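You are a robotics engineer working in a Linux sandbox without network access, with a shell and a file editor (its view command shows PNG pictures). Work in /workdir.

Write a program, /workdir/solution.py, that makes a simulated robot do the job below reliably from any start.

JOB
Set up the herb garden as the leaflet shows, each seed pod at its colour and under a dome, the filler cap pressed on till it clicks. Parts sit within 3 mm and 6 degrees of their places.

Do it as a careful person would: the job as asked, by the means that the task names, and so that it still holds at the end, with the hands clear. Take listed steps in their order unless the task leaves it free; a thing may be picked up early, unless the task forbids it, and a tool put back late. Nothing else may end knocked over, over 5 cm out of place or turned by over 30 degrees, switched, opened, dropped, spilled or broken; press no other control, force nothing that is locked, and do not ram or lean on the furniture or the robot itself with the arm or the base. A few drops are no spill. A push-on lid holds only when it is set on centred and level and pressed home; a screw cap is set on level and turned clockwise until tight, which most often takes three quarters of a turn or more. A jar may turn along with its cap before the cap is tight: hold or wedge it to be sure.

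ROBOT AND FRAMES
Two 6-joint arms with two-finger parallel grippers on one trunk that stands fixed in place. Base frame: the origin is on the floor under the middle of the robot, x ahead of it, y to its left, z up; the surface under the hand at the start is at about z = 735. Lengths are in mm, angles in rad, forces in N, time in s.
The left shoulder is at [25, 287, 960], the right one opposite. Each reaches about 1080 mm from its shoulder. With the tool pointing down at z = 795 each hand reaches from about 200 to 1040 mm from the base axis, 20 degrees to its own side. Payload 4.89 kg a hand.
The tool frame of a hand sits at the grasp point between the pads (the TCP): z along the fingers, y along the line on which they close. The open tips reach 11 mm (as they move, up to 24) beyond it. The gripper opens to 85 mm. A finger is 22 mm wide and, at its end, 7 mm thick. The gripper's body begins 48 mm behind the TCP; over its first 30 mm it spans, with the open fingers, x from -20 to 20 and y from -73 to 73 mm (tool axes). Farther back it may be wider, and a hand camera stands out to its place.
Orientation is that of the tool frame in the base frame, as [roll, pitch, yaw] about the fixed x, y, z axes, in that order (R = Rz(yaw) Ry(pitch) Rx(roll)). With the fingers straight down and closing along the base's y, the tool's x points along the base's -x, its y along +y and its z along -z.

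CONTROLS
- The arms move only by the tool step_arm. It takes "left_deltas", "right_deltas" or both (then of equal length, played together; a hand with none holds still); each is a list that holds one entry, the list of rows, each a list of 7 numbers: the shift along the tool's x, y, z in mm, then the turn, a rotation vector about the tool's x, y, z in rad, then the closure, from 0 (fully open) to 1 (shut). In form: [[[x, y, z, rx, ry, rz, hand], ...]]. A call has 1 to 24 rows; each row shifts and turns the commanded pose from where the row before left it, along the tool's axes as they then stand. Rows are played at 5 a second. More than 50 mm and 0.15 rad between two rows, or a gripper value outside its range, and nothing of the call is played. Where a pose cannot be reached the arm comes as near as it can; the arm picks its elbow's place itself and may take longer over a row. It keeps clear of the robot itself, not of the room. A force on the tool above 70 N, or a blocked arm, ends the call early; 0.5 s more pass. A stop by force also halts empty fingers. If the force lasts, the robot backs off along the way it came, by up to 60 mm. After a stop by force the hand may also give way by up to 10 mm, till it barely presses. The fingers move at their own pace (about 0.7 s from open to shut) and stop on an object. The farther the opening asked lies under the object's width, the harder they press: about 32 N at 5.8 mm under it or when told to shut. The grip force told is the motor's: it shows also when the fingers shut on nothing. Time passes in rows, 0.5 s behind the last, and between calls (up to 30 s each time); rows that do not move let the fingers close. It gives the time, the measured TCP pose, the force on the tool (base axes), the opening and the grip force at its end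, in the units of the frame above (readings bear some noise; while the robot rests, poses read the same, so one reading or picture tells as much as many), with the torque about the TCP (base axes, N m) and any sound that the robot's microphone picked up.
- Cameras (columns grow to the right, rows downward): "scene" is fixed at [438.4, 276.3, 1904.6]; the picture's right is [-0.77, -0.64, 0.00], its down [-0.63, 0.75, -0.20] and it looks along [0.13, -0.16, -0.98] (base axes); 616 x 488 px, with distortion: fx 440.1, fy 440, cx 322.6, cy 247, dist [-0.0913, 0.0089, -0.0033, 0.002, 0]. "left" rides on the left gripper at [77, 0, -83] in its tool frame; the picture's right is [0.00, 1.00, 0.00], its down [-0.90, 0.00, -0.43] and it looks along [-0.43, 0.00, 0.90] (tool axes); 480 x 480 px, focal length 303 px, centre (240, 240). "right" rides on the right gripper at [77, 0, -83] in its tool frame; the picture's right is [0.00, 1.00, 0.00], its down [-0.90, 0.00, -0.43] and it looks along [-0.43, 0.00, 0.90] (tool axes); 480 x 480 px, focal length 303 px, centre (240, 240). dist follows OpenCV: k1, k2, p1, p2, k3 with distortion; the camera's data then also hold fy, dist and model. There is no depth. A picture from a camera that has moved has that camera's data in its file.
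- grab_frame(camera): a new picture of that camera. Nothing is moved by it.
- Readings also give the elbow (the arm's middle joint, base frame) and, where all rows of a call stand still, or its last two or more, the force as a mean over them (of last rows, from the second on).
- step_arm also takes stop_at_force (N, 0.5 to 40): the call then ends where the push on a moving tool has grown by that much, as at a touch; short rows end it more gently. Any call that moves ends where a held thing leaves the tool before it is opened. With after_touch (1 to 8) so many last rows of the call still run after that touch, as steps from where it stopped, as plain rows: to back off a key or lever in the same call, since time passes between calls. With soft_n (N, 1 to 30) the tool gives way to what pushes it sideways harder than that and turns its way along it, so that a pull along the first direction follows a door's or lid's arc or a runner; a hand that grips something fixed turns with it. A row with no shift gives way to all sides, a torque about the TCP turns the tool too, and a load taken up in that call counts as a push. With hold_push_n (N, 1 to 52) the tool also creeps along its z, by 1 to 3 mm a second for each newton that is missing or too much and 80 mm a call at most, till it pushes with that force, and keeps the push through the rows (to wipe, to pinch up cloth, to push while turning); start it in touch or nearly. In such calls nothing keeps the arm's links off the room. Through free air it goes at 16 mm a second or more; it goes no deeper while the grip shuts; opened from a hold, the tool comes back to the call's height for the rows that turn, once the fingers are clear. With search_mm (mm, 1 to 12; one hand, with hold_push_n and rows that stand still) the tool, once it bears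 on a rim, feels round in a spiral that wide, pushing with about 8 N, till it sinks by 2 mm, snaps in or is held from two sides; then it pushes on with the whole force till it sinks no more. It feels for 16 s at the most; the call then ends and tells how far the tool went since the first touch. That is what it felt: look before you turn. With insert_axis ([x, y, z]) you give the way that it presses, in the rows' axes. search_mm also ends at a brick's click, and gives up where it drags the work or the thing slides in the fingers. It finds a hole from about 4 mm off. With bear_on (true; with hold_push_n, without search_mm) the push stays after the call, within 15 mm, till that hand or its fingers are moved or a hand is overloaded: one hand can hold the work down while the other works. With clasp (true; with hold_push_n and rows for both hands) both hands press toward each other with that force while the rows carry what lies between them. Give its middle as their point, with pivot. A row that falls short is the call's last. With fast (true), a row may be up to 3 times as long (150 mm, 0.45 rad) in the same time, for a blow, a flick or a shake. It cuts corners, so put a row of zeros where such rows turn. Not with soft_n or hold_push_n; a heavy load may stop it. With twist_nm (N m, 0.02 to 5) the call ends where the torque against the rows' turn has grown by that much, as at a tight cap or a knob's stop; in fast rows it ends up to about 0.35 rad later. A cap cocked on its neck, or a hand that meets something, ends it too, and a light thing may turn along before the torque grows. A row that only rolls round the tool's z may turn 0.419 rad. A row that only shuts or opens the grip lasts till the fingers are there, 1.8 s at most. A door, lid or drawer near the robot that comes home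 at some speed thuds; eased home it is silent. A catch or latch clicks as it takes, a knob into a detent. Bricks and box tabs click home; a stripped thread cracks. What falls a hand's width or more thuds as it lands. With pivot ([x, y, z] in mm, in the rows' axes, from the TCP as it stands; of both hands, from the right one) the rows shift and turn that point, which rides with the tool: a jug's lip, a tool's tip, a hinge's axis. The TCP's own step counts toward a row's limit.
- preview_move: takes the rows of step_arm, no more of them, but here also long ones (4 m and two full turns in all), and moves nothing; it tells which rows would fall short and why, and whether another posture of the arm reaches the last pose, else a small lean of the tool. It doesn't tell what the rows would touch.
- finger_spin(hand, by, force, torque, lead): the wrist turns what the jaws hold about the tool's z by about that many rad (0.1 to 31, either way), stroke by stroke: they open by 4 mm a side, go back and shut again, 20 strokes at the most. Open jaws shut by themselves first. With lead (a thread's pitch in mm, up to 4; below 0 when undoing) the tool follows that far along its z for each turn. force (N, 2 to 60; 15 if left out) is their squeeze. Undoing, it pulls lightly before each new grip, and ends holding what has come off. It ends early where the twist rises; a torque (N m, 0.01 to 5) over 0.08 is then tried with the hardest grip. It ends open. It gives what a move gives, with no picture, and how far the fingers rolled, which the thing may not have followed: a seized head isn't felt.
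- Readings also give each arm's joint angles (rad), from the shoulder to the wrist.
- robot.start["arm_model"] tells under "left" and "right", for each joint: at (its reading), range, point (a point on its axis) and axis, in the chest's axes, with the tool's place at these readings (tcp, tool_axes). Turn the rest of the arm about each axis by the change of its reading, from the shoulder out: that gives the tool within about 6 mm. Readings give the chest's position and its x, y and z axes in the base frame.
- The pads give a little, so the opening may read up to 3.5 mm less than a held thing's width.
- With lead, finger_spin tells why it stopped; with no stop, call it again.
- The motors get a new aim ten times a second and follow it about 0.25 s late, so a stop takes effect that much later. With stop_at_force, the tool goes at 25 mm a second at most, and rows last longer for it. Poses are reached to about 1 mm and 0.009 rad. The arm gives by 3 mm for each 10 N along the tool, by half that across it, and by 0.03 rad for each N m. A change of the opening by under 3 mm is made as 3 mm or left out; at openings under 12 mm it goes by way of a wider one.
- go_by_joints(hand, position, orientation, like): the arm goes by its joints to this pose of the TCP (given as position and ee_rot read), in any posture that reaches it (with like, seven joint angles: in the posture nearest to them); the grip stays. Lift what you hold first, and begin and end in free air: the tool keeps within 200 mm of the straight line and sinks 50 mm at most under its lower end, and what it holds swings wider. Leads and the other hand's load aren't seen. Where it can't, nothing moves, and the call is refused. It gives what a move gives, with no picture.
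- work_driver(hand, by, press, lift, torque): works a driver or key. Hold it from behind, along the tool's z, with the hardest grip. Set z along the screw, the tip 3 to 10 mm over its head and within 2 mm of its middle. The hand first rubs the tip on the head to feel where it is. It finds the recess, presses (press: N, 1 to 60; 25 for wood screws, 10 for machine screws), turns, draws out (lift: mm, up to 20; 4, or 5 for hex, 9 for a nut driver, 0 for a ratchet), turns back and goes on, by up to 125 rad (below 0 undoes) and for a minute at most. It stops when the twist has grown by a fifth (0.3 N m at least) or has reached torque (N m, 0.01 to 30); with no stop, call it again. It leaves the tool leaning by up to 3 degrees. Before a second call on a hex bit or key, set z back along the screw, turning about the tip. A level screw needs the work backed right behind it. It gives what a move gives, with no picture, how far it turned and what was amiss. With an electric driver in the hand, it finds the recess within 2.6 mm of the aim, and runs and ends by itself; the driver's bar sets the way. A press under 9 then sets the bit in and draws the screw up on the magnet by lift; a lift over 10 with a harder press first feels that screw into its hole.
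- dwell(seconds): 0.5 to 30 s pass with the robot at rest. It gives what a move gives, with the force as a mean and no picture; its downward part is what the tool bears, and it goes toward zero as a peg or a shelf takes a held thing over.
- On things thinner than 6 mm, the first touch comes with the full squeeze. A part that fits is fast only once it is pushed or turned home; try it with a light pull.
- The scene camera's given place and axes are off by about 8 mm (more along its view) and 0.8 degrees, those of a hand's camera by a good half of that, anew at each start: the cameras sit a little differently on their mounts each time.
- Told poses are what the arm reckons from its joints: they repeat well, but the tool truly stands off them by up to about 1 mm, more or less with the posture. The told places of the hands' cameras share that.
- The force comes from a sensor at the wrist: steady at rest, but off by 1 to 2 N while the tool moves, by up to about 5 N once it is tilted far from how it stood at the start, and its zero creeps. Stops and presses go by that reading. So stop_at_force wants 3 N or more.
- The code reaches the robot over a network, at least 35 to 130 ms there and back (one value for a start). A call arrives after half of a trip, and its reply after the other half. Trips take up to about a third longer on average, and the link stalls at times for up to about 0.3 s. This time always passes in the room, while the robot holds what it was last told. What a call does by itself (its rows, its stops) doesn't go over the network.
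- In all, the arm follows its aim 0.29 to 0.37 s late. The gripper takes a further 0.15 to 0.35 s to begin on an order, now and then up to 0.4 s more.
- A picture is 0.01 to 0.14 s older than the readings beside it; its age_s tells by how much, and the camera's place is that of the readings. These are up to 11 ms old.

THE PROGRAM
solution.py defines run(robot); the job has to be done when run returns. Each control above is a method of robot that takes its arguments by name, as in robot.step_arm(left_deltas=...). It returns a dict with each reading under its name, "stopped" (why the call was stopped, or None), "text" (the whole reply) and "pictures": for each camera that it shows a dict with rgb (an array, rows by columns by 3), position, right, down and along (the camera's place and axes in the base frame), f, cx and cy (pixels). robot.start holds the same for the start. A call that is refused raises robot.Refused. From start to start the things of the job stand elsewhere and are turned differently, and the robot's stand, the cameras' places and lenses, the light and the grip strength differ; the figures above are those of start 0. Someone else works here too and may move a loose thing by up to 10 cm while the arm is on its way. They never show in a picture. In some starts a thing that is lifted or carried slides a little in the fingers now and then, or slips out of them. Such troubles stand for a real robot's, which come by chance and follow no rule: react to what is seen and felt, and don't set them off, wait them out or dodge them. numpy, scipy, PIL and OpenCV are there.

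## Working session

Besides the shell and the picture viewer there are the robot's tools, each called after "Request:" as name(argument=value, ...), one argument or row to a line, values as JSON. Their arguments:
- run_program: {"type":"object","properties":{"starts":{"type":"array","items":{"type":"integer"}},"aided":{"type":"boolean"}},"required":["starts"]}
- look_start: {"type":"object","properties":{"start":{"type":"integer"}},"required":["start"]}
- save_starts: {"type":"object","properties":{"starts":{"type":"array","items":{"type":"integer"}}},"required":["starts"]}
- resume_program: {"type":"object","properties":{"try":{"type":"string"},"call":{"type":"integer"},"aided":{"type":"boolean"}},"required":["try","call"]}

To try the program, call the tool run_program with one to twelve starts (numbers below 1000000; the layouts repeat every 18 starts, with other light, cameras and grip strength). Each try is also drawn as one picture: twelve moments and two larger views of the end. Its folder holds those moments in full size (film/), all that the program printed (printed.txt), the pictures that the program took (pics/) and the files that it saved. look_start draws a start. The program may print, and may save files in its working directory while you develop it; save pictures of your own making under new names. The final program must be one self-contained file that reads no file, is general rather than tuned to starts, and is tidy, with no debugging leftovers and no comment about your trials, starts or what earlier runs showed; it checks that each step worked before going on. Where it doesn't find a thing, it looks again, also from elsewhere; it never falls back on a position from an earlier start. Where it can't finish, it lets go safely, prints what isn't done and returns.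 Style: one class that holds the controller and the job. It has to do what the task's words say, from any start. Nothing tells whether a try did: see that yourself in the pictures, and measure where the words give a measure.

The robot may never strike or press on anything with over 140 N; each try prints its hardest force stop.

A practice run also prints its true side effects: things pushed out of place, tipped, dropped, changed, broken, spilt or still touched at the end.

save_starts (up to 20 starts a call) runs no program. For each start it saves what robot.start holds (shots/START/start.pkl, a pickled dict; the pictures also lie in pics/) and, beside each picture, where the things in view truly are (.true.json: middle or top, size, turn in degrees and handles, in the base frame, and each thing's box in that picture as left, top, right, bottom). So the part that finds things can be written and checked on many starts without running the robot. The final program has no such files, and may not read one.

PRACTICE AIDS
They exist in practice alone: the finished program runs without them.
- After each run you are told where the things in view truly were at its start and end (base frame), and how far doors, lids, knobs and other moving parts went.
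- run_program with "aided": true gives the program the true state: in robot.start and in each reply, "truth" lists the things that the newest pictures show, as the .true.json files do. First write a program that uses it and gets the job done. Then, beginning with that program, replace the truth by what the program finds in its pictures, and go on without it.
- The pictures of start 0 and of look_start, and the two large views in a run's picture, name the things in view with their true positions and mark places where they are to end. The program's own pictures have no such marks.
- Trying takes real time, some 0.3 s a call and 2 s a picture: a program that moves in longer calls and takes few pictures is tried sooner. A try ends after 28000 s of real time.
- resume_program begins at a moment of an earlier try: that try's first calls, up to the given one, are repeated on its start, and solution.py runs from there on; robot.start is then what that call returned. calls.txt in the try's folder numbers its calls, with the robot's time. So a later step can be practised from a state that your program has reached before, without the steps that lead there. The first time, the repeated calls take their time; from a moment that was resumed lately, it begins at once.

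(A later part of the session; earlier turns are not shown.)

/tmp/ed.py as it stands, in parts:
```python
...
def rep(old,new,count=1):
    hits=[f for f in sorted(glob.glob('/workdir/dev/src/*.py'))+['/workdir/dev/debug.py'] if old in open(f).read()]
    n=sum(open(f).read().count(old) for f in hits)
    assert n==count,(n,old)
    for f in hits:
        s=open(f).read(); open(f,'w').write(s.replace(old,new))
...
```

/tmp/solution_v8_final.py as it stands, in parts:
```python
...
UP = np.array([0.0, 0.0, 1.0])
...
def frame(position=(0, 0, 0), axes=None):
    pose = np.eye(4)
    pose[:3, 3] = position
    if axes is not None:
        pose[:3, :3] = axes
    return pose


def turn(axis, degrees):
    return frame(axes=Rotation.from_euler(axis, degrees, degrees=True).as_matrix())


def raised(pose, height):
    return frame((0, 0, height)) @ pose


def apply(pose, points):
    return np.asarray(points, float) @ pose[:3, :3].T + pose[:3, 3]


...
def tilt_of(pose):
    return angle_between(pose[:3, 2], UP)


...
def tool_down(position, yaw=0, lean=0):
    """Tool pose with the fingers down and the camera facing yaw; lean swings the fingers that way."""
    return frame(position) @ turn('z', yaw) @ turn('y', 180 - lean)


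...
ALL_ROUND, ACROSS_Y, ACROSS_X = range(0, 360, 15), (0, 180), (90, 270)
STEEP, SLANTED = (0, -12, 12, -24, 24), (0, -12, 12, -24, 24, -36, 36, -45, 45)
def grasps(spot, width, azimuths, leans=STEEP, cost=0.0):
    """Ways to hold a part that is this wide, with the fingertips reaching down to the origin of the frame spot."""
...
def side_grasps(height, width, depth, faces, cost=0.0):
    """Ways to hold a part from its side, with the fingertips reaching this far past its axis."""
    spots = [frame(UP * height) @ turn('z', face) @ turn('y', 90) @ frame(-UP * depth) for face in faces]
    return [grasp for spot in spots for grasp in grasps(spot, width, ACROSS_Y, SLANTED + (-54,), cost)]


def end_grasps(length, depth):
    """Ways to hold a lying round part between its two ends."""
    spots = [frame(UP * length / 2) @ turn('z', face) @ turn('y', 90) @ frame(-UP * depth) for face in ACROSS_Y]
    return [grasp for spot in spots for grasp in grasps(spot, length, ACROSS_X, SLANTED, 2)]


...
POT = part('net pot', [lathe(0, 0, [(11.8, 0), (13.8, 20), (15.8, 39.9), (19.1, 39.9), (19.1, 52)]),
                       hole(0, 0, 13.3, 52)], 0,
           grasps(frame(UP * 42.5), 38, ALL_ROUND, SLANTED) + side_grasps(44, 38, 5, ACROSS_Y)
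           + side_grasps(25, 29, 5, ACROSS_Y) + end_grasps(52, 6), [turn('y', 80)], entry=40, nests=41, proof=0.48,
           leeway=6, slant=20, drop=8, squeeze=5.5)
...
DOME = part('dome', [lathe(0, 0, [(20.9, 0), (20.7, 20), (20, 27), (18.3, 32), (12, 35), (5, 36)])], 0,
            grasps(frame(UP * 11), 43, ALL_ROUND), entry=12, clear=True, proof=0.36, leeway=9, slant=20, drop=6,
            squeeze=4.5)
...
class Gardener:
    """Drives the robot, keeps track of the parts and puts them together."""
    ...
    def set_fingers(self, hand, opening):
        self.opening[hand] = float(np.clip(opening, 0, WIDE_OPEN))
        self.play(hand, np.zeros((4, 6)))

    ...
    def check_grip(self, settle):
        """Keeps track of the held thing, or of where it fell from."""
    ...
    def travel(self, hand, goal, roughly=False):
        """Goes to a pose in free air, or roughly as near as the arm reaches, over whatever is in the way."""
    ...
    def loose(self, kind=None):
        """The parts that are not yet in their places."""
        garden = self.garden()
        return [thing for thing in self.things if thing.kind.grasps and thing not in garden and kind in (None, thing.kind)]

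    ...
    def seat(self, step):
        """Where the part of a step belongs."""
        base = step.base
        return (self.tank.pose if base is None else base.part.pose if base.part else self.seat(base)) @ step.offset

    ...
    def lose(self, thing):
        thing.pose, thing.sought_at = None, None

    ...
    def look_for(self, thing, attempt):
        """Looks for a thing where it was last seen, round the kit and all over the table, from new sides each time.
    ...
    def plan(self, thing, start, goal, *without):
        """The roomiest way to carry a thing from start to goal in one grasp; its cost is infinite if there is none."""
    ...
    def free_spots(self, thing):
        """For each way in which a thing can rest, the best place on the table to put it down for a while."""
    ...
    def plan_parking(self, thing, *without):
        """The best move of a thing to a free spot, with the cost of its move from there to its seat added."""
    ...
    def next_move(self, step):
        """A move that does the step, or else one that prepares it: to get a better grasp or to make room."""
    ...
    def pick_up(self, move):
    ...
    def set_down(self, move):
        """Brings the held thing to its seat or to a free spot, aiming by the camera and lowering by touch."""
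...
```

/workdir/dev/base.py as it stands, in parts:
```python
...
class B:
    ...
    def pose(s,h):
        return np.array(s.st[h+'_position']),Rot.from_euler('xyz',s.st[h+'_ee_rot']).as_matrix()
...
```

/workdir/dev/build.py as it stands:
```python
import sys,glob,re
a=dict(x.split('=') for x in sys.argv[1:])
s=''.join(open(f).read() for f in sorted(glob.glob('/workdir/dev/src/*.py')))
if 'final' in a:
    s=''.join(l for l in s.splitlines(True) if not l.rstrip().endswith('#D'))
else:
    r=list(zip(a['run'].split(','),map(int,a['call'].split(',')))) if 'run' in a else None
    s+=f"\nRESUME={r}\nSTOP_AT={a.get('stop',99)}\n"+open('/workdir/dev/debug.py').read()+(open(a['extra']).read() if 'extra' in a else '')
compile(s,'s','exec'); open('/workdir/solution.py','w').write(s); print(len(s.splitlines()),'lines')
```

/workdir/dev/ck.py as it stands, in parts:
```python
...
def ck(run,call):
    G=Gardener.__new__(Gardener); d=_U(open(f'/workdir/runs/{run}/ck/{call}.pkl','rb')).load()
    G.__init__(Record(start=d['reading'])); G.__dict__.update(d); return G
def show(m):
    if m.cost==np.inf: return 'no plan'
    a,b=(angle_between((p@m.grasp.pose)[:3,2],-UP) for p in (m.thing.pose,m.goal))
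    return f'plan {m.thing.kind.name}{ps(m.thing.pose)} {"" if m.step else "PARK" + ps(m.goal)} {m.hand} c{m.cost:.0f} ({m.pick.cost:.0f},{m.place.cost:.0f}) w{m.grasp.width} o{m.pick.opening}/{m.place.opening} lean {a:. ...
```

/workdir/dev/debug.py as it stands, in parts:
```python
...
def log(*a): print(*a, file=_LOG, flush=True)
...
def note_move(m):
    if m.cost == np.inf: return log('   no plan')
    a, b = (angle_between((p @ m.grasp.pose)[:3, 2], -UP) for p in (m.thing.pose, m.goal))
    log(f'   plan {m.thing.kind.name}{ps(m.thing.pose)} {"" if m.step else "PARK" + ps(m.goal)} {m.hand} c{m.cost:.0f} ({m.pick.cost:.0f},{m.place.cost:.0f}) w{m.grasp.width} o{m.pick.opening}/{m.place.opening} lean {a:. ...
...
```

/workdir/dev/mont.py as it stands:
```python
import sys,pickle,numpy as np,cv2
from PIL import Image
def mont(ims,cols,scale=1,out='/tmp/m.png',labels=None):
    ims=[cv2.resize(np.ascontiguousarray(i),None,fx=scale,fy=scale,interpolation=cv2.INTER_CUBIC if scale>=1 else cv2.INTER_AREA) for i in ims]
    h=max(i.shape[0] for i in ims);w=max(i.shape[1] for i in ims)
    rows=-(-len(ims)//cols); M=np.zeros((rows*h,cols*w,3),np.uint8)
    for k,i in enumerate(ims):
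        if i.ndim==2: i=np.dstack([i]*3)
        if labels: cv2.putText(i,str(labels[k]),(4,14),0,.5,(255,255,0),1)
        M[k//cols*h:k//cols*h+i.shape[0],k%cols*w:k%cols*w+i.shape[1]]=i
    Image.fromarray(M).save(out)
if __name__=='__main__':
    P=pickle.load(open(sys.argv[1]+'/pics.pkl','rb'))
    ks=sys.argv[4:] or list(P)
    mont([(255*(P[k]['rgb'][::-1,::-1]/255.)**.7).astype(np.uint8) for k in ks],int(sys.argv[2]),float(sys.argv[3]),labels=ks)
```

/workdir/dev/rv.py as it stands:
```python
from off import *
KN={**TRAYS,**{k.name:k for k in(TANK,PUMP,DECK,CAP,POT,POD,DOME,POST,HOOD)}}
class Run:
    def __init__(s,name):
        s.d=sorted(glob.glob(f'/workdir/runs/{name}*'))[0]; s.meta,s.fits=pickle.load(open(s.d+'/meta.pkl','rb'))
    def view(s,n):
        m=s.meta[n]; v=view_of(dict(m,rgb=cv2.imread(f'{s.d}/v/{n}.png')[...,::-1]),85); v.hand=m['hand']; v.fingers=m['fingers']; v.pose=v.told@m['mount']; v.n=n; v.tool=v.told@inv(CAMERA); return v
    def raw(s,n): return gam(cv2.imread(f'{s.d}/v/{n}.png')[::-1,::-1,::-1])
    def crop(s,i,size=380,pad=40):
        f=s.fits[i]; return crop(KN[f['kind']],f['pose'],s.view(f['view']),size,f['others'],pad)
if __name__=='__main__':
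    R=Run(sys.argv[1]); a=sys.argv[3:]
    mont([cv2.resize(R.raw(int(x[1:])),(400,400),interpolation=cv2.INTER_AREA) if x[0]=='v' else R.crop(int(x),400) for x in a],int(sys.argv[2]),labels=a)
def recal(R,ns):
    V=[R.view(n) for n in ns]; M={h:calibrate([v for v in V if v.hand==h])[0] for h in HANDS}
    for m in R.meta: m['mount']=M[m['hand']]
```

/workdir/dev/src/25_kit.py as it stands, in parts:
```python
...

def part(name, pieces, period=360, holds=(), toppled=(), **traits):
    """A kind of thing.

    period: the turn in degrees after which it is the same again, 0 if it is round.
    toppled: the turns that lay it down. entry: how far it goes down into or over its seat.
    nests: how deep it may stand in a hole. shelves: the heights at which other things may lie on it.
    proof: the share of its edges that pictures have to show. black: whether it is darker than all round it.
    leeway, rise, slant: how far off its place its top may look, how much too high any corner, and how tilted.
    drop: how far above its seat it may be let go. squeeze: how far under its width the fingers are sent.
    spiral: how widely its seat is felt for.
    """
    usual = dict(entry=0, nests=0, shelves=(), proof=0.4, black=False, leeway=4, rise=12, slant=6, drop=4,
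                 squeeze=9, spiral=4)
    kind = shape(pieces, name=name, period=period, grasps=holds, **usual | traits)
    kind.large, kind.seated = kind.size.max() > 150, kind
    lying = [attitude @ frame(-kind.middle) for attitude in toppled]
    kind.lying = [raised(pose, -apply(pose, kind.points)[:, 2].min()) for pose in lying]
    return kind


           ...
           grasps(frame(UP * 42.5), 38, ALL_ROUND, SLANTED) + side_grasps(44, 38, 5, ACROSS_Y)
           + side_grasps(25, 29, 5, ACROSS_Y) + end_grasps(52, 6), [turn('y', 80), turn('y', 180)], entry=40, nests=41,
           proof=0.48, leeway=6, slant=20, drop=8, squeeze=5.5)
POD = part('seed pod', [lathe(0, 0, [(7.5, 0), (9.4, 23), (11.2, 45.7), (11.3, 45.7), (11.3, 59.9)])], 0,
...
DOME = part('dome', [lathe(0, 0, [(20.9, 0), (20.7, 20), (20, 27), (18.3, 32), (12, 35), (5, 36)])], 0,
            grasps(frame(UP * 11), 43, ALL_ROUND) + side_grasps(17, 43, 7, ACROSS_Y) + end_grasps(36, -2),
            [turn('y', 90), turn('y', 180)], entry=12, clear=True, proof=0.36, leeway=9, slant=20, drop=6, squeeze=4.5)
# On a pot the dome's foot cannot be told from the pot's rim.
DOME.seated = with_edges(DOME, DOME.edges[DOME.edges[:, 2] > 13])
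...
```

```bash
cd /workdir/dev; cut -c1-160 ../runs/037_start64/log.txt | head -70
```

```text
   plan dome(303.0,-225.9,738.9 y-3.0 t0.0) PARK(650.0,242.0,755.9 y-118.9 t90.0) left c57 (16,16) w43 o59/59 lean 36/54
   confirm#0 dome v0 0.74/60 d=[ 0.7  1.  -0.5] r=[-0.7  0.  -1. ] TRUE d=[-0.7 -0.9  0.4] t0
   grip True 44.1 26.5 [ 0.   1.6 -0.4]
   hold 0.87 gain 0.00 moved 0.0 d=[ 0.  0. -0.] r=[-0.  0.  0.]
   held#1 dome v1 0.60/50 d=[0. 0. 0.] r=[0. 0. 0.] TRUE d=[-0.6 -0.3  0.4] t0
   hold 0.61 gain 0.03 moved 5.2 d=[-2.2  0.1  4.5] r=[-0.  -0.2 -0. ]
   held#2 dome v2 0.52/72 d=[0. 0. 0.] r=[0. 0. 0.] TRUE d=[-0.7  0.5  0.4] t91
   aim [-12.91  -0.45   9.4 ] 44.1
   touch 2.2 [-0.7  0.5] [0.6 0.2 1.3] 44.1 26.4
   LOST dome (650.0,242.0,755.9 y-118.9 t90.0)
   TIP set 90
   found dome (654.0,239.3,759.1 y-90.8 t97.1) 0.52
   no plan
Traceback (most recent call last):
  File "solution.py", line 1824, in run
    try: _run(_Proxy(robot))
         ~~~~^^^^^^^^^^^^^^^
  File "solution.py", line 1749, in run
    Gardener(robot).run()
    ~~~~~~~~~~~~~~~~~~~^^
  File "solution.py", line 1740, in run
    trouble = self.work()
  File "solution.py", line 1846, in work
    note_move(move); self.pick_up(move); self.set_down(move); log('   TIP set', tilt)
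                     ~~~~~~~~~~~~^^^^^^
  File "solution.py", line 1521, in pick_up
    hand, thing, grasp = move.hand, move.thing, move.grasp
                         ^^^^^^^^^
AttributeError: 'Record' object has no attribute 'hand'

END calls 322 real=713 cpu=9
```

```bash
cd /workdir/dev; cat off.py | head -80; cat d69.py; cat ck.py
```

```text
import os; os.environ['OMP_NUM_THREADS']='1'; os.environ['OPENBLAS_NUM_THREADS']='1'
import pickle,sys,glob,json,time
_s=''.join(open(f).read() for f in sorted(glob.glob('/workdir/dev/src/*.py'))); open('/tmp/all.py','w').write(_s); exec(compile(_s,'/tmp/all.py','exec'))
cv2.setNumThreads(1)
from mont import mont
np.set_printoptions(suppress=True,precision=2,linewidth=200)
gam=lambda im,g=.7:(255*(np.clip(im,0,255)/255.)**g).astype(np.uint8)
def at(x,y,z,yaw): return frame((x,y,z))@turn('z',yaw)
F4=np.diag([5,5,5,0,0,.1])[:,[0,1,2,5]]; F6=np.diag([5,5,5,.1,.1,.1]);F3=F4[:,[0,1,3]]
def crop(kind,pose,v,size=460,others=NOTHING,pad=20):
    _,p,n=visible_edges(kind,pose,v,others); uv=project(v,p); a=project(v,apply(pose,kind.edges[:,:3])).clip(0,480); c=(a.min(0)+a.max(0))/2; s=size/((a.max(0)-a.min(0)).max()+pad)
    im=cv2.warpAffine(gam(v.rgb),np.array([[s,0,size/2-s*c[0]],[0,s,size/2-s*c[1]]]),(size,size),flags=cv2.INTER_CUBIC)
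    for q in (uv-c)*s+size/2: cv2.circle(im,tuple(np.round(q*8).astype(int)),8,(255,0,0),-1,cv2.LINE_AA,3)
    return im[::-1,::-1].copy()
def overlay(things,v,s=2):
    im=cv2.resize(gam(v.rgb),None,fx=s,fy=s,interpolation=cv2.INTER_CUBIC)
    for i,(kind,pose) in enumerate(things):
        _,p,n=visible_edges(kind,pose,v,NOTHING)
        for q in (project(v,p)+.5)*s-.5: cv2.circle(im,tuple(np.round(q*8).astype(int)),6,[(255,0,0),(0,255,0),(255,0,255),(0,255,255)][i%4],-1,cv2.LINE_AA,3)
    return im[::-1,::-1].copy()
def load(s,cal=True):
    P=pickle.load(open(f'/workdir/runs/{"005" if s==0 else "006"}_start{s}/pics.pkl','rb'))
    W={k:view_of(c,85) for k,c in P.items() if k!='scene' and k[0]!='g'}
    for k,v in W.items(): v.hand=P[k]['hand']
    f=f'/tmp/cal{s}.pkl'
    if not os.path.exists(f): pickle.dump({h:calibrate([v for v in W.values() if v.hand==h]) for h in HANDS},open(f,'wb'))
    C=pickle.load(open(f,'rb'))
    if cal:
        for v in W.values(): v.pose=v.told@C[v.hand][0]
    tr=json.load(open(f'/workdir/shots/{s}/pics/000_scene.true.json'))['things']
    return W,np.vstack([c[1] for c in C.values()]),tr
VERB=[0]
def log(*a):
    if VERB[0]: print(*a)
def keep_view(*a): pass
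def ps(p): return f'({p[0,3]:.1f},{p[1,3]:.1f},{p[2,3]:.1f} y{yaw_of(p):.1f} t{tilt_of(p):.1f})'
from fr import *
R=Final('036_start69')
def world(nd):
    f='/tmp/w69.pkl'
    if not os.path.exists(f): pickle.dump([t.pose for t in R.survey()[0].things],open(f,'wb'))
    G=Gardener(Record(start=ST))
    for t,p in zip(G.things,pickle.load(open(f,'rb'))): t.pose=p; t.last_seen=None if p is None else p[:3,3]
    for s,t in list(zip(G.steps,G.things[4:]))[:18]:
        if s.kind is DOME and s.base.offset[0,3]>nd: t.pose=None
        else: s.part=t; t.pose=G.seat(s)
    G.things[-2].pose=None
    return G
if __name__=='__main__':
  for first,nd,c in ((118,10,(375,-205)),(133,60,(420,-165))):
    G=world(nd); V=[R.view(n) for n in range(first,first+5)]; G.register(V,18)
    for b,poses in enumerate(G.candidates(DOME,np.array(c),130,V)):
        F=[f for f in sorted(G.judge(DOME,poses,V),key=lambda f:-f.score) if not G.impossible(DOME,f.pose,f.score) and f.score>.27]
        if F: print(first,b,[(ps(f.pose),round(float(f.score),2)) for f in F[:3]])
    ims=[]
    for tl in (0,90,100,180):
        K=part('d',[lathe(0, 0, [(20.9, 0), (20.7, 20), (20, 27), (18.3, 32), (12, 35), (5, 36)])],0,(),[turn('y',tl)])
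        F=sorted(G.judge(DOME,search(DOME,K.lying,np.array([345,-347]),np.array([405,-287]),739,V,4),V),key=lambda f:-f.score)
        print('  ',tl,[(ps(f.pose),round(float(f.score),2),bool(G.impossible(DOME,f.pose,f.score))) for f in F[:2]])
        if tl==90 and first==118: mont([crop(DOME,F[0].pose,v,300) for v in V],5)
from rv import *
import off
class _U(pickle.Unpickler):
    def persistent_load(s, n): return Record if n == 'Record' else KN[n]
def cks(run): return sorted(int(f.split('/')[-1][:-4]) for f in glob.glob(f'/workdir/runs/{run}/ck/*.pkl'))
def ck(run,call):
    G=Gardener.__new__(Gardener); d=_U(open(f'/workdir/runs/{run}/ck/{call}.pkl','rb')).load()
    G.__init__(Record(start=d['reading'])); G.__dict__.update(d); return G
def show(m):
    if m.cost==np.inf: return 'no plan'
    a,b=(angle_between((p@m.grasp.pose)[:3,2],-UP) for p in (m.thing.pose,m.goal))
    return f'plan {m.thing.kind.name}{ps(m.thing.pose)} {"" if m.step else "PARK" + ps(m.goal)} {m.hand} c{m.cost:.0f} ({m.pick.cost:.0f},{m.place.cost:.0f}) w{m.grasp.width} o{m.pick.opening}/{m.place.opening} lean {a:.0f}/{b:.0f}'
```

```bash
cd /workdir/dev; cat > inv.py <<'E'
from ck import *
for run,call,kind in (('034_start64',296,DOME),('034_start53',294,DOME),('034_start64',127,POT),('034_start53',121,POT)):
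    G=ck(run,call); th=[t for t in G.loose(kind) if t.pose is not None][0]
    step=next(s for s in G.steps if not s.part); print(run,step.kind.name)
    spots=list(G.free_spots(th))
    for s in [s for s in spots if tilt_of(s)>170]+[s for s in spots if 60<tilt_of(s)<120][:3]:
        th.pose=s
        for i in range(4):
            t=time.time(); m=G.next_move(step); print('  '*(i+1),show(m),round(time.time()-t))
            if m.cost==np.inf or m.step or m.thing is not th: 
                m=G.plan_parking(th); print('  '*(i+1),'own',show(m), '| direct',round(G.plan(th,th.pose,G.seat(step)).cost,1))
            if m.cost==np.inf or tilt_of(th.pose)<5: break
            th.pose=m.goal
E
timeout 550 python inv.py 2>&1 | cut -c1-170
```

```text
Traceback (most recent call last):
  File "/workdir/dev/inv.py", line 3, in <module>
    G=ck(run,call); th=[t for t in G.loose(kind) if t.pose is not None][0]
  File "/workdir/dev/ck.py", line 7, in ck
    G=Gardener.__new__(Gardener); d=_U(open(f'/workdir/runs/{run}/ck/{call}.pkl','rb')).load()
                                    ~~~~~~~~~~~~~~~~~~~~~~~~~~~~~~~~~~~~~~~~~~~~~~~~~~~~~~~~^^
  File "/workdir/dev/ck.py", line 4, in persistent_load
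    def persistent_load(s, n): return Record if n == 'Record' else KN[n]
                                                                   ~~^^^
KeyError: 'leaflet'
```

```bash
cd /workdir/dev; grep -n "KN" rv.py | head -3; sed -i 's/(TANK, *PUMP/(TANK,LEAFLET,PUMP/' rv.py; timeout 550 python inv.py 2>&1 | cut -c1-170
```

```text
2:KN={**TRAYS,**{k.name:k for k in(TANK,PUMP,DECK,CAP,POT,POD,DOME,POST,HOOD)}}
10:        f=s.fits[i]; return crop(KN[f['kind']],f['pose'],s.view(f['view']),size,f['others'],pad)
034_start64 dome
   plan dome(306.4,-331.1,738.9 y0.7 t0.0)  right c10 (5,5) w43 o59/59 lean 24/24 0
   own plan dome(650.0,260.0,771.0 y180.0 t180.0) PARK(637.3,267.3,755.9 y-45.0 t90.0) left c69 (16,11) w43 o59/59 lean 54/39 | direct inf
     plan dome(306.4,-331.1,738.9 y0.7 t0.0)  right c10 (5,5) w43 o59/59 lean 24/24 0
     own plan dome(637.3,267.3,755.9 y-45.0 t90.0) PARK(650.0,260.0,735.0 y-60.0 t0.0) left c44 (12,12) w43 o59/59 lean 47/45 | direct 28.8
       plan dome(306.4,-331.1,738.9 y0.7 t0.0)  right c10 (5,5) w43 o59/59 lean 24/24 0
       own plan dome(650.0,260.0,735.0 y-60.0 t0.0) PARK(650.0,260.0,735.0 y-60.0 t0.0) left c22 (1,1) w43 o59/59 lean 0/0 | direct 5.1
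   plan dome(306.4,-331.1,738.9 y0.7 t0.0)  right c10 (5,5) w43 o59/59 lean 24/24 0
   own plan dome(612.0,260.0,755.9 y0.0 t90.0) PARK(637.3,267.3,755.9 y45.0 t90.0) left c47 (2,1) w36 o52/52 lean 0/0 | direct inf
     plan dome(306.4,-331.1,738.9 y0.7 t0.0)  right c10 (5,5) w43 o59/59 lean 24/24 0
     own plan dome(637.3,267.3,755.9 y45.0 t90.0) PARK(650.0,260.0,735.0 y-60.0 t0.0) left c43 (11,12) w43 o59/59 lean 45/45 | direct 27.5
       plan dome(306.4,-331.1,738.9 y0.7 t0.0)  right c10 (5,5) w43 o59/59 lean 24/24 0
       own plan dome(650.0,260.0,735.0 y-60.0 t0.0) PARK(650.0,260.0,735.0 y-60.0 t0.0) left c22 (1,1) w43 o59/59 lean 0/0 | direct 5.1
   plan dome(306.4,-331.1,738.9 y0.7 t0.0)  right c10 (5,5) w43 o59/59 lean 24/24 0
   own plan dome(637.3,-372.7,755.9 y45.0 t90.0) PARK(637.3,-347.3,755.9 y-45.0 t90.0) right c45 (1,1) w43 o59/59 lean 0/0 | direct inf
     plan dome(306.4,-331.1,738.9 y0.7 t0.0)  right c10 (5,5) w43 o59/59 lean 24/24 0
     own plan dome(637.3,-347.3,755.9 y-45.0 t90.0) PARK(650.0,-340.0,735.0 y75.0 t0.0) right c44 (11,12) w43 o59/59 lean 45/45 | direct 28.2
       plan dome(306.4,-331.1,738.9 y0.7 t0.0)  right c10 (5,5) w43 o59/59 lean 24/24 0
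       own plan dome(650.0,-340.0,735.0 y75.0 t0.0) PARK(650.0,-340.0,735.0 y90.0 t0.0) right c22 (1,1) w43 o59/59 lean 0/0 | direct 5.3
   plan dome(306.4,-331.1,738.9 y0.7 t0.0)  right c10 (5,5) w43 o59/59 lean 24/24 0
   own plan dome(650.0,242.0,755.9 y90.0 t90.0) PARK(650.0,260.0,735.0 y-60.0 t0.0) left c43 (11,12) w43 o59/59 lean 45/45 | direct 27.8
     plan dome(306.4,-331.1,738.9 y0.7 t0.0)  right c10 (5,5) w43 o59/59 lean 24/24 0
     own plan dome(650.0,260.0,735.0 y-60.0 t0.0) PARK(650.0,260.0,735.0 y-60.0 t0.0) left c22 (1,1) w43 o59/59 lean 0/0 | direct 5.1
034_start53 dome
   plan dome(571.4,-327.0,739.7 y0.3 t0.0)  right c6 (2,4) w43 o59/59 lean 12/12 0
   own plan dome(550.0,-40.0,771.0 y180.0 t180.0) PARK(550.0,-22.0,755.9 y61.1 t90.0) right c66 (11,11) w43 o59/59 lean 45/45 | direct inf
     plan dome(571.4,-327.0,739.7 y0.3 t0.0)  right c6 (2,4) w43 o59/59 lean 12/12 0
     own plan dome(550.0,-22.0,755.9 y61.1 t90.0) PARK(550.0,-20.0,735.0 y-150.0 t0.0) right c43 (12,11) w43 o59/59 lean 45/45 | direct 28.6
       plan dome(571.4,-327.0,739.7 y0.3 t0.0)  right c6 (2,4) w43 o59/59 lean 12/12 1
       own plan dome(550.0,-20.0,735.0 y-150.0 t0.0) PARK(550.0,-20.0,735.0 y-150.0 t0.0) right c21 (1,1) w43 o59/59 lean 0/0 | direct 5.1
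   plan dome(571.4,-327.0,739.7 y0.3 t0.0)  right c6 (2,4) w43 o59/59 lean 12/12 1
   own plan dome(532.0,-40.0,755.9 y0.0 t90.0) PARK(550.0,-58.0,755.9 y90.0 t90.0) right c45 (1,1) w43 o59/59 lean 0/0 | direct inf
     plan dome(571.4,-327.0,739.7 y0.3 t0.0)  right c6 (2,4) w43 o59/59 lean 12/12 0
     own plan dome(550.0,-58.0,755.9 y90.0 t90.0) PARK(550.0,-40.0,735.0 y30.0 t0.0) right c43 (11,11) w43 o59/59 lean 45/45 | direct 28.0
       plan dome(571.4,-327.0,739.7 y0.3 t0.0)  right c6 (2,4) w43 o59/59 lean 12/12 0
       own plan dome(550.0,-40.0,735.0 y30.0 t0.0) PARK(550.0,-40.0,735.0 y30.0 t0.0) right c21 (1,1) w43 o59/59 lean 0/0 | direct 5.1
   plan dome(571.4,-327.0,739.7 y0.3 t0.0)  right c6 (2,4) w43 o59/59 lean 12/12 0
   own plan dome(537.3,127.3,755.9 y45.0 t90.0) PARK(550.0,138.0,755.9 y-90.0 t90.0) left c45 (1,1) w43 o59/59 lean 0/0 | direct inf
     plan dome(571.4,-327.0,739.7 y0.3 t0.0)  right c6 (2,4) w43 o59/59 lean 12/12 0
     own plan dome(550.0,138.0,755.9 y-90.0 t90.0) PARK(550.0,120.0,735.0 y-15.0 t0.0) left c43 (11,11) w43 o59/59 lean 45/45 | direct 28.6
       plan dome(571.4,-327.0,739.7 y0.3 t0.0)  right c6 (2,4) w43 o59/59 lean 12/12 0
       own plan dome(550.0,120.0,735.0 y-15.0 t0.0) PARK(550.0,120.0,735.0 y-15.0 t0.0) left c21 (1,1) w43 o59/59 lean 0/0 | direct 5.2
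   plan dome(571.4,-327.0,739.7 y0.3 t0.0)  right c6 (2,4) w43 o59/59 lean 12/12 0
   own plan dome(550.0,-58.0,755.9 y90.0 t90.0) PARK(550.0,-40.0,735.0 y30.0 t0.0) right c43 (11,11) w43 o59/59 lean 45/45 | direct 28.0
     plan dome(571.4,-327.0,739.7 y0.3 t0.0)  right c6 (2,4) w43 o59/59 lean 12/12 1
     own plan dome(550.0,-40.0,735.0 y30.0 t0.0) PARK(550.0,-40.0,735.0 y30.0 t0.0) right c21 (1,1) w43 o59/59 lean 0/0 | direct 5.1
034_start64 net pot
   plan net pot(354.5,391.2,739.7 y-0.7 t0.0)  left c5 (2,3) w38 o54/54 lean 12/12 0
   own plan net pot(630.0,260.0,787.0 y180.0 t180.0) PARK(655.6,260.0,746.9 y57.1 t80.0) left c65 (11,19) w29 o45/45 lean 45/57 | direct inf
     plan net pot(354.5,391.2,739.7 y-0.7 t0.0)  left c5 (2,3) w38 o54/54 lean 12/12 0
     own plan net pot(655.6,260.0,746.9 y57.1 t80.0) PARK(650.0,260.0,735.0 y30.0 t0.0) left c36 (11,7) w38 o54/54 lean 44/36 | direct 19.8
       plan net pot(354.5,391.2,739.7 y-0.7 t0.0)  left c5 (2,3) w38 o54/54 lean 12/12 0
       own plan net pot(650.0,260.0,735.0 y30.0 t0.0) PARK(650.0,260.0,735.0 y120.0 t0.0) left c21 (2,1) w38 o54/54 lean 0/0 | direct 3.1
   plan net pot(354.5,391.2,739.7 y-0.7 t0.0)  left c5 (2,3) w38 o54/54 lean 12/12 0
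   own plan net pot(604.4,260.0,746.9 y0.0 t80.0) PARK(630.0,260.0,735.0 y0.0 t0.0) left c36 (11,7) w38 o54/54 lean 44/36 | direct 19.4
     plan net pot(354.5,391.2,739.7 y-0.7 t0.0)  left c5 (2,3) w38 o54/54 lean 12/12 0
     own plan net pot(630.0,260.0,735.0 y0.0 t0.0) PARK(630.0,260.0,735.0 y-15.0 t0.0) left c21 (2,1) w38 o54/54 lean 0/0 | direct 2.6
   plan net pot(354.5,391.2,739.7 y-0.7 t0.0)  left c5 (2,3) w38 o54/54 lean 12/12 0
   own plan net pot(631.9,241.9,746.9 y45.0 t80.0) PARK(631.9,241.9,746.9 y45.0 t80.0) left c36 (1,1) w38 o54/54 lean 2/2 | direct 19.2
     plan net pot(354.5,391.2,739.7 y-0.7 t0.0)  left c5 (2,3) w38 o54/54 lean 12/12 0
     own plan net pot(631.9,241.9,746.9 y45.0 t80.0) PARK(631.9,241.9,746.9 y45.0 t80.0) left c36 (1,1) w38 o54/54 lean 2/2 | direct 19.2
       plan net pot(354.5,391.2,739.7 y-0.7 t0.0)  left c5 (2,3) w38 o54/54 lean 12/12 0
       own plan net pot(631.9,241.9,746.9 y45.0 t80.0) PARK(631.9,241.9,746.9 y45.0 t80.0) left c36 (1,1) w38 o54/54 lean 2/2 | direct 19.2
         plan net pot(354.5,391.2,739.7 y-0.7 t0.0)  left c5 (2,3) w38 o54/54 lean 12/12 0
         own plan net pot(631.9,241.9,746.9 y45.0 t80.0) PARK(631.9,241.9,746.9 y45.0 t80.0) left c36 (1,1) w38 o54/54 lean 2/2 | direct 19.2
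   plan net pot(354.5,391.2,739.7 y-0.7 t0.0)  left c5 (2,3) w38 o54/54 lean 12/12 0
   own plan net pot(630.0,254.4,746.9 y90.0 t80.0) PARK(650.0,260.0,735.0 y-15.0 t0.0) left c36 (11,7) w38 o54/54 lean 44/36 | direct 19.5
     plan net pot(354.5,391.2,739.7 y-0.7 t0.0)  left c5 (2,3) w38 o54/54 lean 12/12 0
     own plan net pot(650.0,260.0,735.0 y-15.0 t0.0) PARK(650.0,260.0,735.0 y75.0 t0.0) left c21 (2,1) w38 o54/54 lean 0/0 | direct 3.1
034_start53 net pot
   plan net pot(657.5,365.6,739.1 y-0.9 t0.0)  left c3 (1,2) w38 o54/54 lean 0/0 0
   own plan net pot(550.0,120.0,787.0 y180.0 t180.0) PARK(550.0,94.4,746.9 y-90.0 t80.0) left c63 (11,16) w29 o45/45 lean 45/55 | direct inf
     plan net pot(657.5,365.6,739.1 y-0.9 t0.0)  left c3 (1,2) w38 o54/54 lean 0/0 0
     own plan net pot(550.0,94.4,746.9 y-90.0 t80.0) PARK(550.0,100.0,735.0 y165.0 t0.0) left c36 (8,11) w38 o54/54 lean 35/45 | direct 20.1
       plan net pot(657.5,365.6,739.1 y-0.9 t0.0)  left c3 (1,2) w38 o54/54 lean 0/0 0
       own plan net pot(550.0,100.0,735.0 y165.0 t0.0) PARK(550.0,100.0,735.0 y165.0 t0.0) left c19 (1,1) w38 o54/54 lean 0/0 | direct 2.6
   plan net pot(657.5,365.6,739.1 y-0.9 t0.0)  left c3 (1,2) w38 o54/54 lean 0/0 0
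   own plan net pot(804.4,160.0,746.9 y0.0 t80.0) PARK(550.0,145.6,746.9 y-90.0 t80.0) left c36 (1,1) w38 o54/54 lean 2/2 | direct inf
     plan net pot(657.5,365.6,739.1 y-0.9 t0.0)  left c3 (1,2) w38 o54/54 lean 0/0 0
     own plan net pot(550.0,145.6,746.9 y-90.0 t80.0) PARK(550.0,120.0,735.0 y-15.0 t0.0) left c35 (11,7) w38 o54/54 lean 44/36 | direct 19.3
       plan net pot(657.5,365.6,739.1 y-0.9 t0.0)  left c3 (1,2) w38 o54/54 lean 0/0 0
       own plan net pot(550.0,120.0,735.0 y-15.0 t0.0) PARK(550.0,120.0,735.0 y-15.0 t0.0) left c19 (1,1) w38 o54/54 lean 0/0 | direct 2.6
   plan net pot(657.5,365.6,739.1 y-0.9 t0.0)  left c3 (1,2) w38 o54/54 lean 0/0 0
   own plan net pot(811.9,121.9,746.9 y45.0 t80.0) PARK(550.0,145.6,746.9 y-90.0 t80.0) left c36 (1,1) w38 o54/54 lean 2/2 | direct 22.6
     plan net pot(657.5,365.6,739.1 y-0.9 t0.0)  left c3 (1,2) w38 o54/54 lean 0/0 0
     own plan net pot(550.0,145.6,746.9 y-90.0 t80.0) PARK(550.0,120.0,735.0 y-15.0 t0.0) left c35 (11,7) w38 o54/54 lean 44/36 | direct 19.3
       plan net pot(657.5,365.6,739.1 y-0.9 t0.0)  left c3 (1,2) w38 o54/54 lean 0/0 0
       own plan net pot(550.0,120.0,735.0 y-15.0 t0.0) PARK(550.0,120.0,735.0 y-15.0 t0.0) left c19 (1,1) w38 o54/54 lean 0/0 | direct 2.6
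   plan net pot(657.5,365.6,739.1 y-0.9 t0.0)  left c3 (1,2) w38 o54/54 lean 0/0 0
   own plan net pot(550.0,94.4,746.9 y90.0 t80.0) PARK(550.0,100.0,735.0 y-15.0 t0.0) left c36 (8,11) w38 o54/54 lean 35/45 | direct 20.1
     plan net pot(657.5,365.6,739.1 y-0.9 t0.0)  left c3 (1,2) w38 o54/54 lean 0/0 0
     own plan net pot(550.0,100.0,735.0 y-15.0 t0.0) PARK(550.0,100.0,735.0 y-15.0 t0.0) left c19 (1,1) w38 o54/54 lean 0/0 | direct 2.6
```

```bash
cd /workdir/dev; cat > tip.py <<'E'

# dev scenario: lay parts down / turn them over on purpose, then let the program recover
TIP_KIND = KIND_; TIP_PLAN = PLAN_
_work = Gardener.work
def work(self):
    kind = TIP_KIND
    for thing, tilts in zip(sorted(self.loose(kind), key=lambda t: abs(t.pose[1, 3])), TIP_PLAN):
        for n, tilt in enumerate(tilts):
            for attempt in range(3):
                try:
                    if thing.pose is None: self.look_for(thing, attempt)
                    if tilt < 0:
                        move = self.plan(thing, thing.pose, thing.pose); self.pick_up(move); h = move.hand
                        c = apply(self.trays[h].pose, (np.random.uniform(-80, 80), -105, 0))
                        self.travel(h, tool_down((c[0], c[1], self.table - tilt), 0, 40)); self.check_grip(False)
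                        self.set_fingers(h, 85); self.held = None; self.lose(thing); self.move(h, raised(self.aim[h], 100)); log('   TIP dropped')
                    elif abs(tilt_of(thing.pose) - tilt) > 25:
                        spots = list(self.free_spots(thing)); moves = []
                        for s in spots:
                            if abs(tilt_of(s) - tilt) < 15:
                                m = self.plan(thing, thing.pose, s)
                                if m.cost < np.inf and tilts[n + 1:]:
                                    m.cost += min(self.plan(thing, s, u).cost for u in spots if abs(tilt_of(u) - tilts[n + 1]) < 15)
                                moves.append(m)
                        move = min(moves, key=cost_of); note_move(move)
                        if move.cost == np.inf: break
                        self.pick_up(move); self.set_down(move); log('   TIP set', tilt)
                    self.look_for(thing, attempt); break
                except Mishap as m: log('   TIP MISHAP', m)
    log('   TIP done')
    return _work(self)
Gardener.work = work
E
sed -e 's/= KIND_/= DOME/' -e 's/= PLAN_/= [(90,180),(90,),(-110,),(-90,)]/' tip.py > tip1.py; python build.py run=034_start64,034_start53 call=296,294 stop=18 extra=tip1.py
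```

```text
1859 lines
```

Request:
resume_program(
  try="034_start64",
  call=296,
  aided=true,
)

```text
start 64: the simulator could not run this start; take another
```

Request:
resume_program(
  try="034_start53",
  call=294,
  aided=true,
)

```text
start 53: the program ran to its end; ended at 1121 s after 180 calls; force stops 0; side effects: none; picture: runs/039_start53/film.png
truly, at the start (base frame, mm): herb garden tank middle [715.0, 25.0, 773.0], turned -88.0 degrees; water pump middle [546.0, 406.0, 761.0], turned 77.0 degrees; planting deck middle [774.0, 366.0, 751.0], turned -90.0 degrees; net pot middle [656.0, 471.0, 765.0], turned -90.0 degrees; basil seed pod middle [633.0, -324.0, 769.0], turned 102.0 degrees; sprouting dome middle [607.0, -167.0, 757.0], turned -90.0 degrees; net pot middle [657.0, 418.0, 765.0], turned -90.0 degrees; chives seed pod middle [669.0, -167.0, 769.0], turned -90.0 degrees; sprouting dome middle [571.0, -219.0, 757.0], turned -90.0 degrees; net pot middle [657.0, 365.0, 765.0], turned -90.0 degrees; dill seed pod middle [669.0, -272.0, 769.0], turned -90.0 degrees; sprouting dome middle [607.0, -272.0, 757.0], turned -90.0 degrees; net pot middle [657.0, 313.0, 765.0], turned -90.0 degrees; mint seed pod middle [758.0, -424.0, 765.0], turned 81.0 degrees; sprouting dome middle [571.0, -325.0, 757.0], turned -90.0 degrees; net pot middle [563.0, 254.0, 765.0], turned -74.0 degrees
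truly, at the end (base frame, mm): herb garden tank middle [715.0, 25.0, 773.0], turned -88.0 degrees; planting deck middle [702.0, 24.0, 817.0], turned -88.0 degrees; net pot middle [691.0, -25.0, 797.0], turned 171.0 degrees; basil seed pod middle [688.0, 120.0, 805.0], turned 164.0 degrees; sprouting dome middle [690.0, 23.0, 829.0], turned -76.0 degrees; net pot middle [689.0, 71.0, 797.0], turned 155.0 degrees; chives seed pod middle [688.0, 72.0, 805.0], turned -29.0 degrees; sprouting dome middle [691.0, -25.0, 829.0], turned -27.0 degrees; net pot middle [691.0, 24.0, 797.0], turned -160.0 degrees; dill seed pod middle [691.0, 24.0, 805.0], turned -51.0 degrees; sprouting dome middle [556.0, -281.0, 758.0], turned -78.0 degrees; net pot middle [687.0, 119.0, 797.0], turned -160.0 degrees; mint seed pod middle [691.0, -25.0, 805.0], turned 160.0 degrees; sprouting dome middle [558.0, -337.0, 758.0], turned -142.0 degrees; net pot middle [693.0, -72.0, 797.0], turned -145.0 degrees; chilli seed pod middle [693.0, -72.0, 805.0], turned -28.0 degrees
Stopped: there is no way to bring the dome to its place. Not done: dome, dome, lamp post, lamp hood
```

```bash
cd /workdir/dev; ls ../runs | tail -3; ls ../runs/038*; grep -E "TIP|found|plan|MISHAP|CRASH|== " ../runs/039_start53/log.txt | sed -e 's/np.float64//g' | cut -c1-170 | head -90; tail -5 ../runs/038*/log.txt | cut -c1-200
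```

```text
037_start64
038_start64
039_start53
log.txt
pics
printed.txt
solution.py
v
   no plan
   no plan
   plan dome(571.7,-221.1,739.7 y1.2 t0.0) PARK(550.0,-58.0,755.9 y90.0 t90.0) right c22 (11,11) w43 o59/59 lean 45/45
   TIP set 90
   found dome (547.7,-61.8,759.0 y-99.1 t95.7) 0.51
   TIP dropped
   found dome (559.6,-279.9,776.2 y178.4 t173.9) 0.57
   TIP dropped
   found dome (559.7,-335.8,775.3 y-178.2 t176.3) 0.56
   TIP done
== step 13 dome call 355 t=745 real=771 cpu=25
   plan dome(607.8,-166.4,739.7 y0.7 t0.0)  right c5 (2,4) w43 o59/59 lean 12/12
== step 14 dome call 371 t=779 real=814 cpu=27
   plan dome(608.3,-378.7,739.7 y1.9 t0.0)  right c2 (1,1) w43 o59/59 lean 0/0
== step 15 dome call 387 t=808 real=856 cpu=28
   plan dome(547.7,-61.8,759.0 y-99.1 t95.7)  right c26 (14,12) w43 o59/59 lean 51/45
== step 16 dome call 405 t=840 real=908 cpu=30
   no plan
== step 16 dome call 412 t=868 real=943 cpu=43
   no plan
   MISHAP there is no way to bring the dome to its place
== step 16 dome call 412 t=868 real=955 cpu=54
   found dome (559.9,-336.0,775.8 y-178.0 t176.4) 0.56
   found dome (558.7,-279.9,777.4 y-179.8 t172.6) 0.56
== step 16 dome call 423 t=905 real=987 cpu=59
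   no plan
   MISHAP there is no way to bring the dome to its place
== step 16 dome call 423 t=905 real=998 cpu=70
   found dome (560.2,-336.1,775.5 y179.2 t175.5) 0.6
   found dome (559.4,-279.8,776.5 y179.7 t173.2) 0.57
== step 16 dome call 433 t=940 real=1065 cpu=77
   no plan
   MISHAP there is no way to bring the dome to its place
== step 16 dome call 433 t=940 real=1079 cpu=92
   found dome (560.0,-335.9,775.6 y179.3 t175.8) 0.58
   found dome (559.5,-279.7,775.9 y-179.9 t173.5) 0.57
== step 16 dome call 443 t=980 real=1115 cpu=98
   no plan
   MISHAP there is no way to bring the dome to its place
== step 16 dome call 443 t=980 real=1129 cpu=112
   found dome (559.9,-335.9,776.2 y178.3 t175.3) 0.58
   found dome (559.1,-279.8,776.3 y179.8 t173.2) 0.57
== step 16 dome call 453 t=1018 real=1165 cpu=119
   no plan
   MISHAP there is no way to bring the dome to its place
== step 16 dome call 453 t=1018 real=1180 cpu=133
   found dome (560.2,-336.1,775.8 y179.3 t175.5) 0.6
   found dome (559.7,-280.0,776.6 y179.9 t172.9) 0.56
== step 16 dome call 463 t=1058 real=1216 cpu=140
   no plan
   MISHAP there is no way to bring the dome to its place
== step 16 dome call 463 t=1058 real=1230 cpu=154
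   found dome (560.0,-336.1,775.9 y178.4 t175.4) 0.58
   found dome (559.5,-279.8,776.4 y-179.9 t173.5) 0.56
== step 16 dome call 473 t=1097 real=1266 cpu=160
   no plan
   MISHAP there is no way to bring the dome to its place
   found dome (319.4,-303.5,738.9 y-0.4 t0.0) 0.74
   confirm#7 dome v22 0.74/60 d=[ 0.2 -0.   0. ] r=[ 0.3  0.  -1.4] TRUE d=[ 0.2 -0.5 -0. ] t0
   grip True 44.1 26.7 [-0.2  1.   1.1]
   hold 0.90 gain 0.00 moved 0.0 d=[-0. -0.  0.] r=[-0.  0. -0.]
   held#8 dome v23 0.55/60 d=[0. 0. 0.] r=[0. 0. 0.] TRUE d=[ 0.1 -0.3 -0. ] t0
```

```bash
cd /workdir/dev; grep -E "TIP|found|plan|MISHAP|CRASH|== " ../runs/038_start64/log.txt | sed -e 's/np.float64//g' | cut -c1-170 | head -30; cat ../runs/038_start64/printed.txt; cat ed.py
cat > e.py <<'E'
from ed import *
rep('25_kit','''def part(name,''','''def foot_grasps(height, width):
    """Ways to hold a round part that stands on its head, with the fingertips reaching this far past its foot."""
    return grasps(frame(UP * height) @ turn('y', 180), width, ALL_ROUND[::2], SLANTED, 2)


def part(name,''')
rep('25_kit','''+ side_grasps(25, 29, 5, ACROSS_Y) + end_grasps(52, 6), [turn('y', 80), turn('y', 180)], entry=40, nests=41,
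           proof=0.48, leeway=6, slant=20, drop=8, squeeze=5.5)''','''+ side_grasps(25, 29, 5, ACROSS_Y) + end_grasps(52, 6) + foot_grasps(24, 28),
           [turn('y', 80), turn('y', 180)], entry=40, nests=41, proof=0.48, leeway=6, slant=20, drop=8, squeeze=5.5)''')
rep('25_kit','''side_grasps(17, 43, 7, ACROSS_Y) + end_grasps(36, -2),
            [turn('y', 90), turn('y', 180)], entry=12, clear=True, proof=0.36, leeway=9, slant=20, drop=6, squeeze=4.5)''','''side_grasps(17, 43, 7, ACROSS_Y) + end_grasps(36, -2)
            + foot_grasps(22, 43), [turn('y', 90), turn('y', 180)], entry=12, clear=True, proof=0.36, leeway=9,
            slant=20, drop=6, squeeze=4.5)''')
E
python e.py; cat > inv.py <<'E'
from ck import *
G=ck('039_start53',423); step=next(s for s in G.steps if not s.part)
for i in range(5):
    t=time.time(); m=G.next_move(step); print('  '*(i+1),show(m),round(time.time()-t))
    if m.cost==np.inf or m.step: break
    m.thing.pose=m.goal
E
timeout 550 python inv.py 2>&1 | cut -c1-170
```

```text
   plan dome(303.0,-225.9,738.9 y-3.0 t0.0) PARK(612.0,260.0,755.9 y90.0 t90.0) left c80 (16,17) w43 o59/59 lean 36/55
   TIP set 90
   found dome (610.1,262.7,759.8 y163.7 t96.1) 0.6
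   plan dome(610.1,262.7,759.8 y163.7 t96.1) PARK(650.0,260.0,771.0 y-150.0 t180.0) left c19 (8,11) w43 o59/59 lean 39/45
   TIP set 180
   found dome (651.3,261.9,773.6 y179.4 t174.6) 0.6
   no plan
   TIP MISHAP the dome is not where it was
   found dome (319.4,-303.5,738.9 y-0.4 t0.0) 0.74
import glob
def rep(old,new,count=1):
    hits=[f for f in sorted(glob.glob('/workdir/dev/src/*.py'))+['/workdir/dev/debug.py'] if old in open(f).read()]
    n=sum(open(f).read().count(old) for f in hits)
    assert n==count,(n,old)
    for f in hits:
        s=open(f).read(); open(f,'w').write(s.replace(old,new))
def block(start,end,new):
    hits=[f for f in sorted(glob.glob('/workdir/dev/src/*.py')) if start in open(f).read()]
    assert len(hits)==1,(hits,start)
    s=open(hits[0]).read(); assert s.count(start)==1,start
    a=s.index(start); b=s.index(end,a+1) if end else len(s)
    open(hits[0],'w').write(s[:a]+new+s[b:])
   no plan 0Traceback (most recent call last):
  File "/workdir/dev/e.py", line 2, in <module>
    rep('25_kit','''def part(name,''','''def foot_grasps(height, width):
    ~~~^^^^^^^^^^^^^^^^^^^^^^^^^^^^^^^^^^^^^^^^^^^^^^^^^^^^^^^^^^^^^^^^^
        """Ways to hold a round part that stands on its head, with the fingertips reaching this far past its foot."""
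        ^^^^^^^^^^^^^^^^^^^^^^^^^^^^^^^^^^^^^^^^^^^^^^^^^^^^^^^^^^^^^^^^^^^^^^^^^^^^^^^^^^^^^^^^^^^^^^^^^^^^^^^^^^^^^
    ...<2 lines>...
    
    
    def part(name,''')
    ^^^^^^^^^^^^^^^^^^
  File "/workdir/dev/ed.py", line 5, in rep
    assert n==count,(n,old)
           ^^^^^^^^
AssertionError: (0, '25_kit')
```

```bash
cd /workdir/dev; sed -i "s/rep('25_kit',/rep(/" e.py; python e.py; cat > inv.py <<'E'
from ck import *
G=ck('039_start53',405); step=next(s for s in G.steps if not s.part)
for i in range(5):
    t=time.time(); m=G.next_move(step); print('  '*(i+1),show(m),round(time.time()-t))
    if m.cost==np.inf or m.step: break
    m.thing.pose=m.goal
E
timeout 550 python inv.py 2>&1 | cut -c1-170
```

```text
   plan dome(559.7,-335.8,775.3 y-178.2 t176.3) PARK(550.0,-58.0,755.9 y-0.0 t90.0) right c63 (10,12) w43 o59/59 lean 42/45 9
     plan dome(550.0,-58.0,755.9 y-0.0 t90.0) PARK(562.7,127.3,755.9 y45.0 t90.0) right c43 (2,1) w36 o52/52 lean 15/0 8
       plan dome(562.7,127.3,755.9 y45.0 t90.0) PARK(562.7,127.3,755.9 y45.0 t90.0) left c42 (1,1) w36 o52/52 lean 0/0 9
         plan dome(562.7,127.3,755.9 y45.0 t90.0) PARK(562.7,127.3,755.9 y45.0 t90.0) left c42 (1,1) w36 o52/52 lean 0/0 9
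           plan dome(562.7,127.3,755.9 y45.0 t90.0) PARK(562.7,127.3,755.9 y45.0 t90.0) left c42 (1,1) w36 o52/52 lean 0/0 9
```

```bash
cd /workdir/dev; python build.py run=039_start53 call=405 stop=19
```

```text
1833 lines
```

Request:
resume_program(
  try="039_start53",
  call=405,
  aided=true,
)

```text
start 53: the program ran to its end; ended at 1130 s after 123 calls; force stops 0; side effects: none; picture: runs/040_start53/film.png
truly, at the start (base frame, mm): herb garden tank middle [715.0, 25.0, 773.0], turned -88.0 degrees; water pump middle [546.0, 406.0, 761.0], turned 77.0 degrees; planting deck middle [774.0, 366.0, 751.0], turned -90.0 degrees; net pot middle [656.0, 471.0, 765.0], turned -90.0 degrees; basil seed pod middle [633.0, -324.0, 769.0], turned 102.0 degrees; sprouting dome middle [607.0, -167.0, 757.0], turned -90.0 degrees; net pot middle [657.0, 418.0, 765.0], turned -90.0 degrees; chives seed pod middle [669.0, -167.0, 769.0], turned -90.0 degrees; sprouting dome middle [571.0, -219.0, 757.0], turned -90.0 degrees; net pot middle [657.0, 365.0, 765.0], turned -90.0 degrees; dill seed pod middle [669.0, -272.0, 769.0], turned -90.0 degrees; sprouting dome middle [607.0, -272.0, 757.0], turned -90.0 degrees; net pot middle [657.0, 313.0, 765.0], turned -90.0 degrees; mint seed pod middle [758.0, -424.0, 765.0], turned 81.0 degrees; sprouting dome middle [571.0, -325.0, 757.0], turned -90.0 degrees; net pot middle [563.0, 254.0, 765.0], turned -74.0 degrees
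truly, at the end (base frame, mm): herb garden tank middle [715.0, 25.0, 773.0], turned -88.0 degrees; planting deck middle [702.0, 24.0, 817.0], turned -88.0 degrees; net pot middle [691.0, -25.0, 797.0], turned 171.0 degrees; basil seed pod middle [688.0, 120.0, 805.0], turned 164.0 degrees; sprouting dome middle [690.0, 24.0, 829.0], turned -75.0 degrees; net pot middle [689.0, 72.0, 797.0], turned 154.0 degrees; chives seed pod middle [688.0, 72.0, 805.0], turned -29.0 degrees; sprouting dome middle [691.0, -26.0, 829.0], turned -29.0 degrees; net pot middle [691.0, 23.0, 797.0], turned -160.0 degrees; dill seed pod middle [691.0, 24.0, 805.0], turned -51.0 degrees; sprouting dome middle [693.0, -72.0, 829.0], turned 154.0 degrees; net pot middle [687.0, 119.0, 797.0], turned -160.0 degrees; mint seed pod middle [692.0, -25.0, 805.0], turned 159.0 degrees; sprouting dome middle [688.0, 118.0, 829.0], turned -179.0 degrees; net pot middle [692.0, -72.0, 797.0], turned -145.0 degrees; chilli seed pod middle [692.0, -72.0, 805.0], turned -28.0 degrees
```

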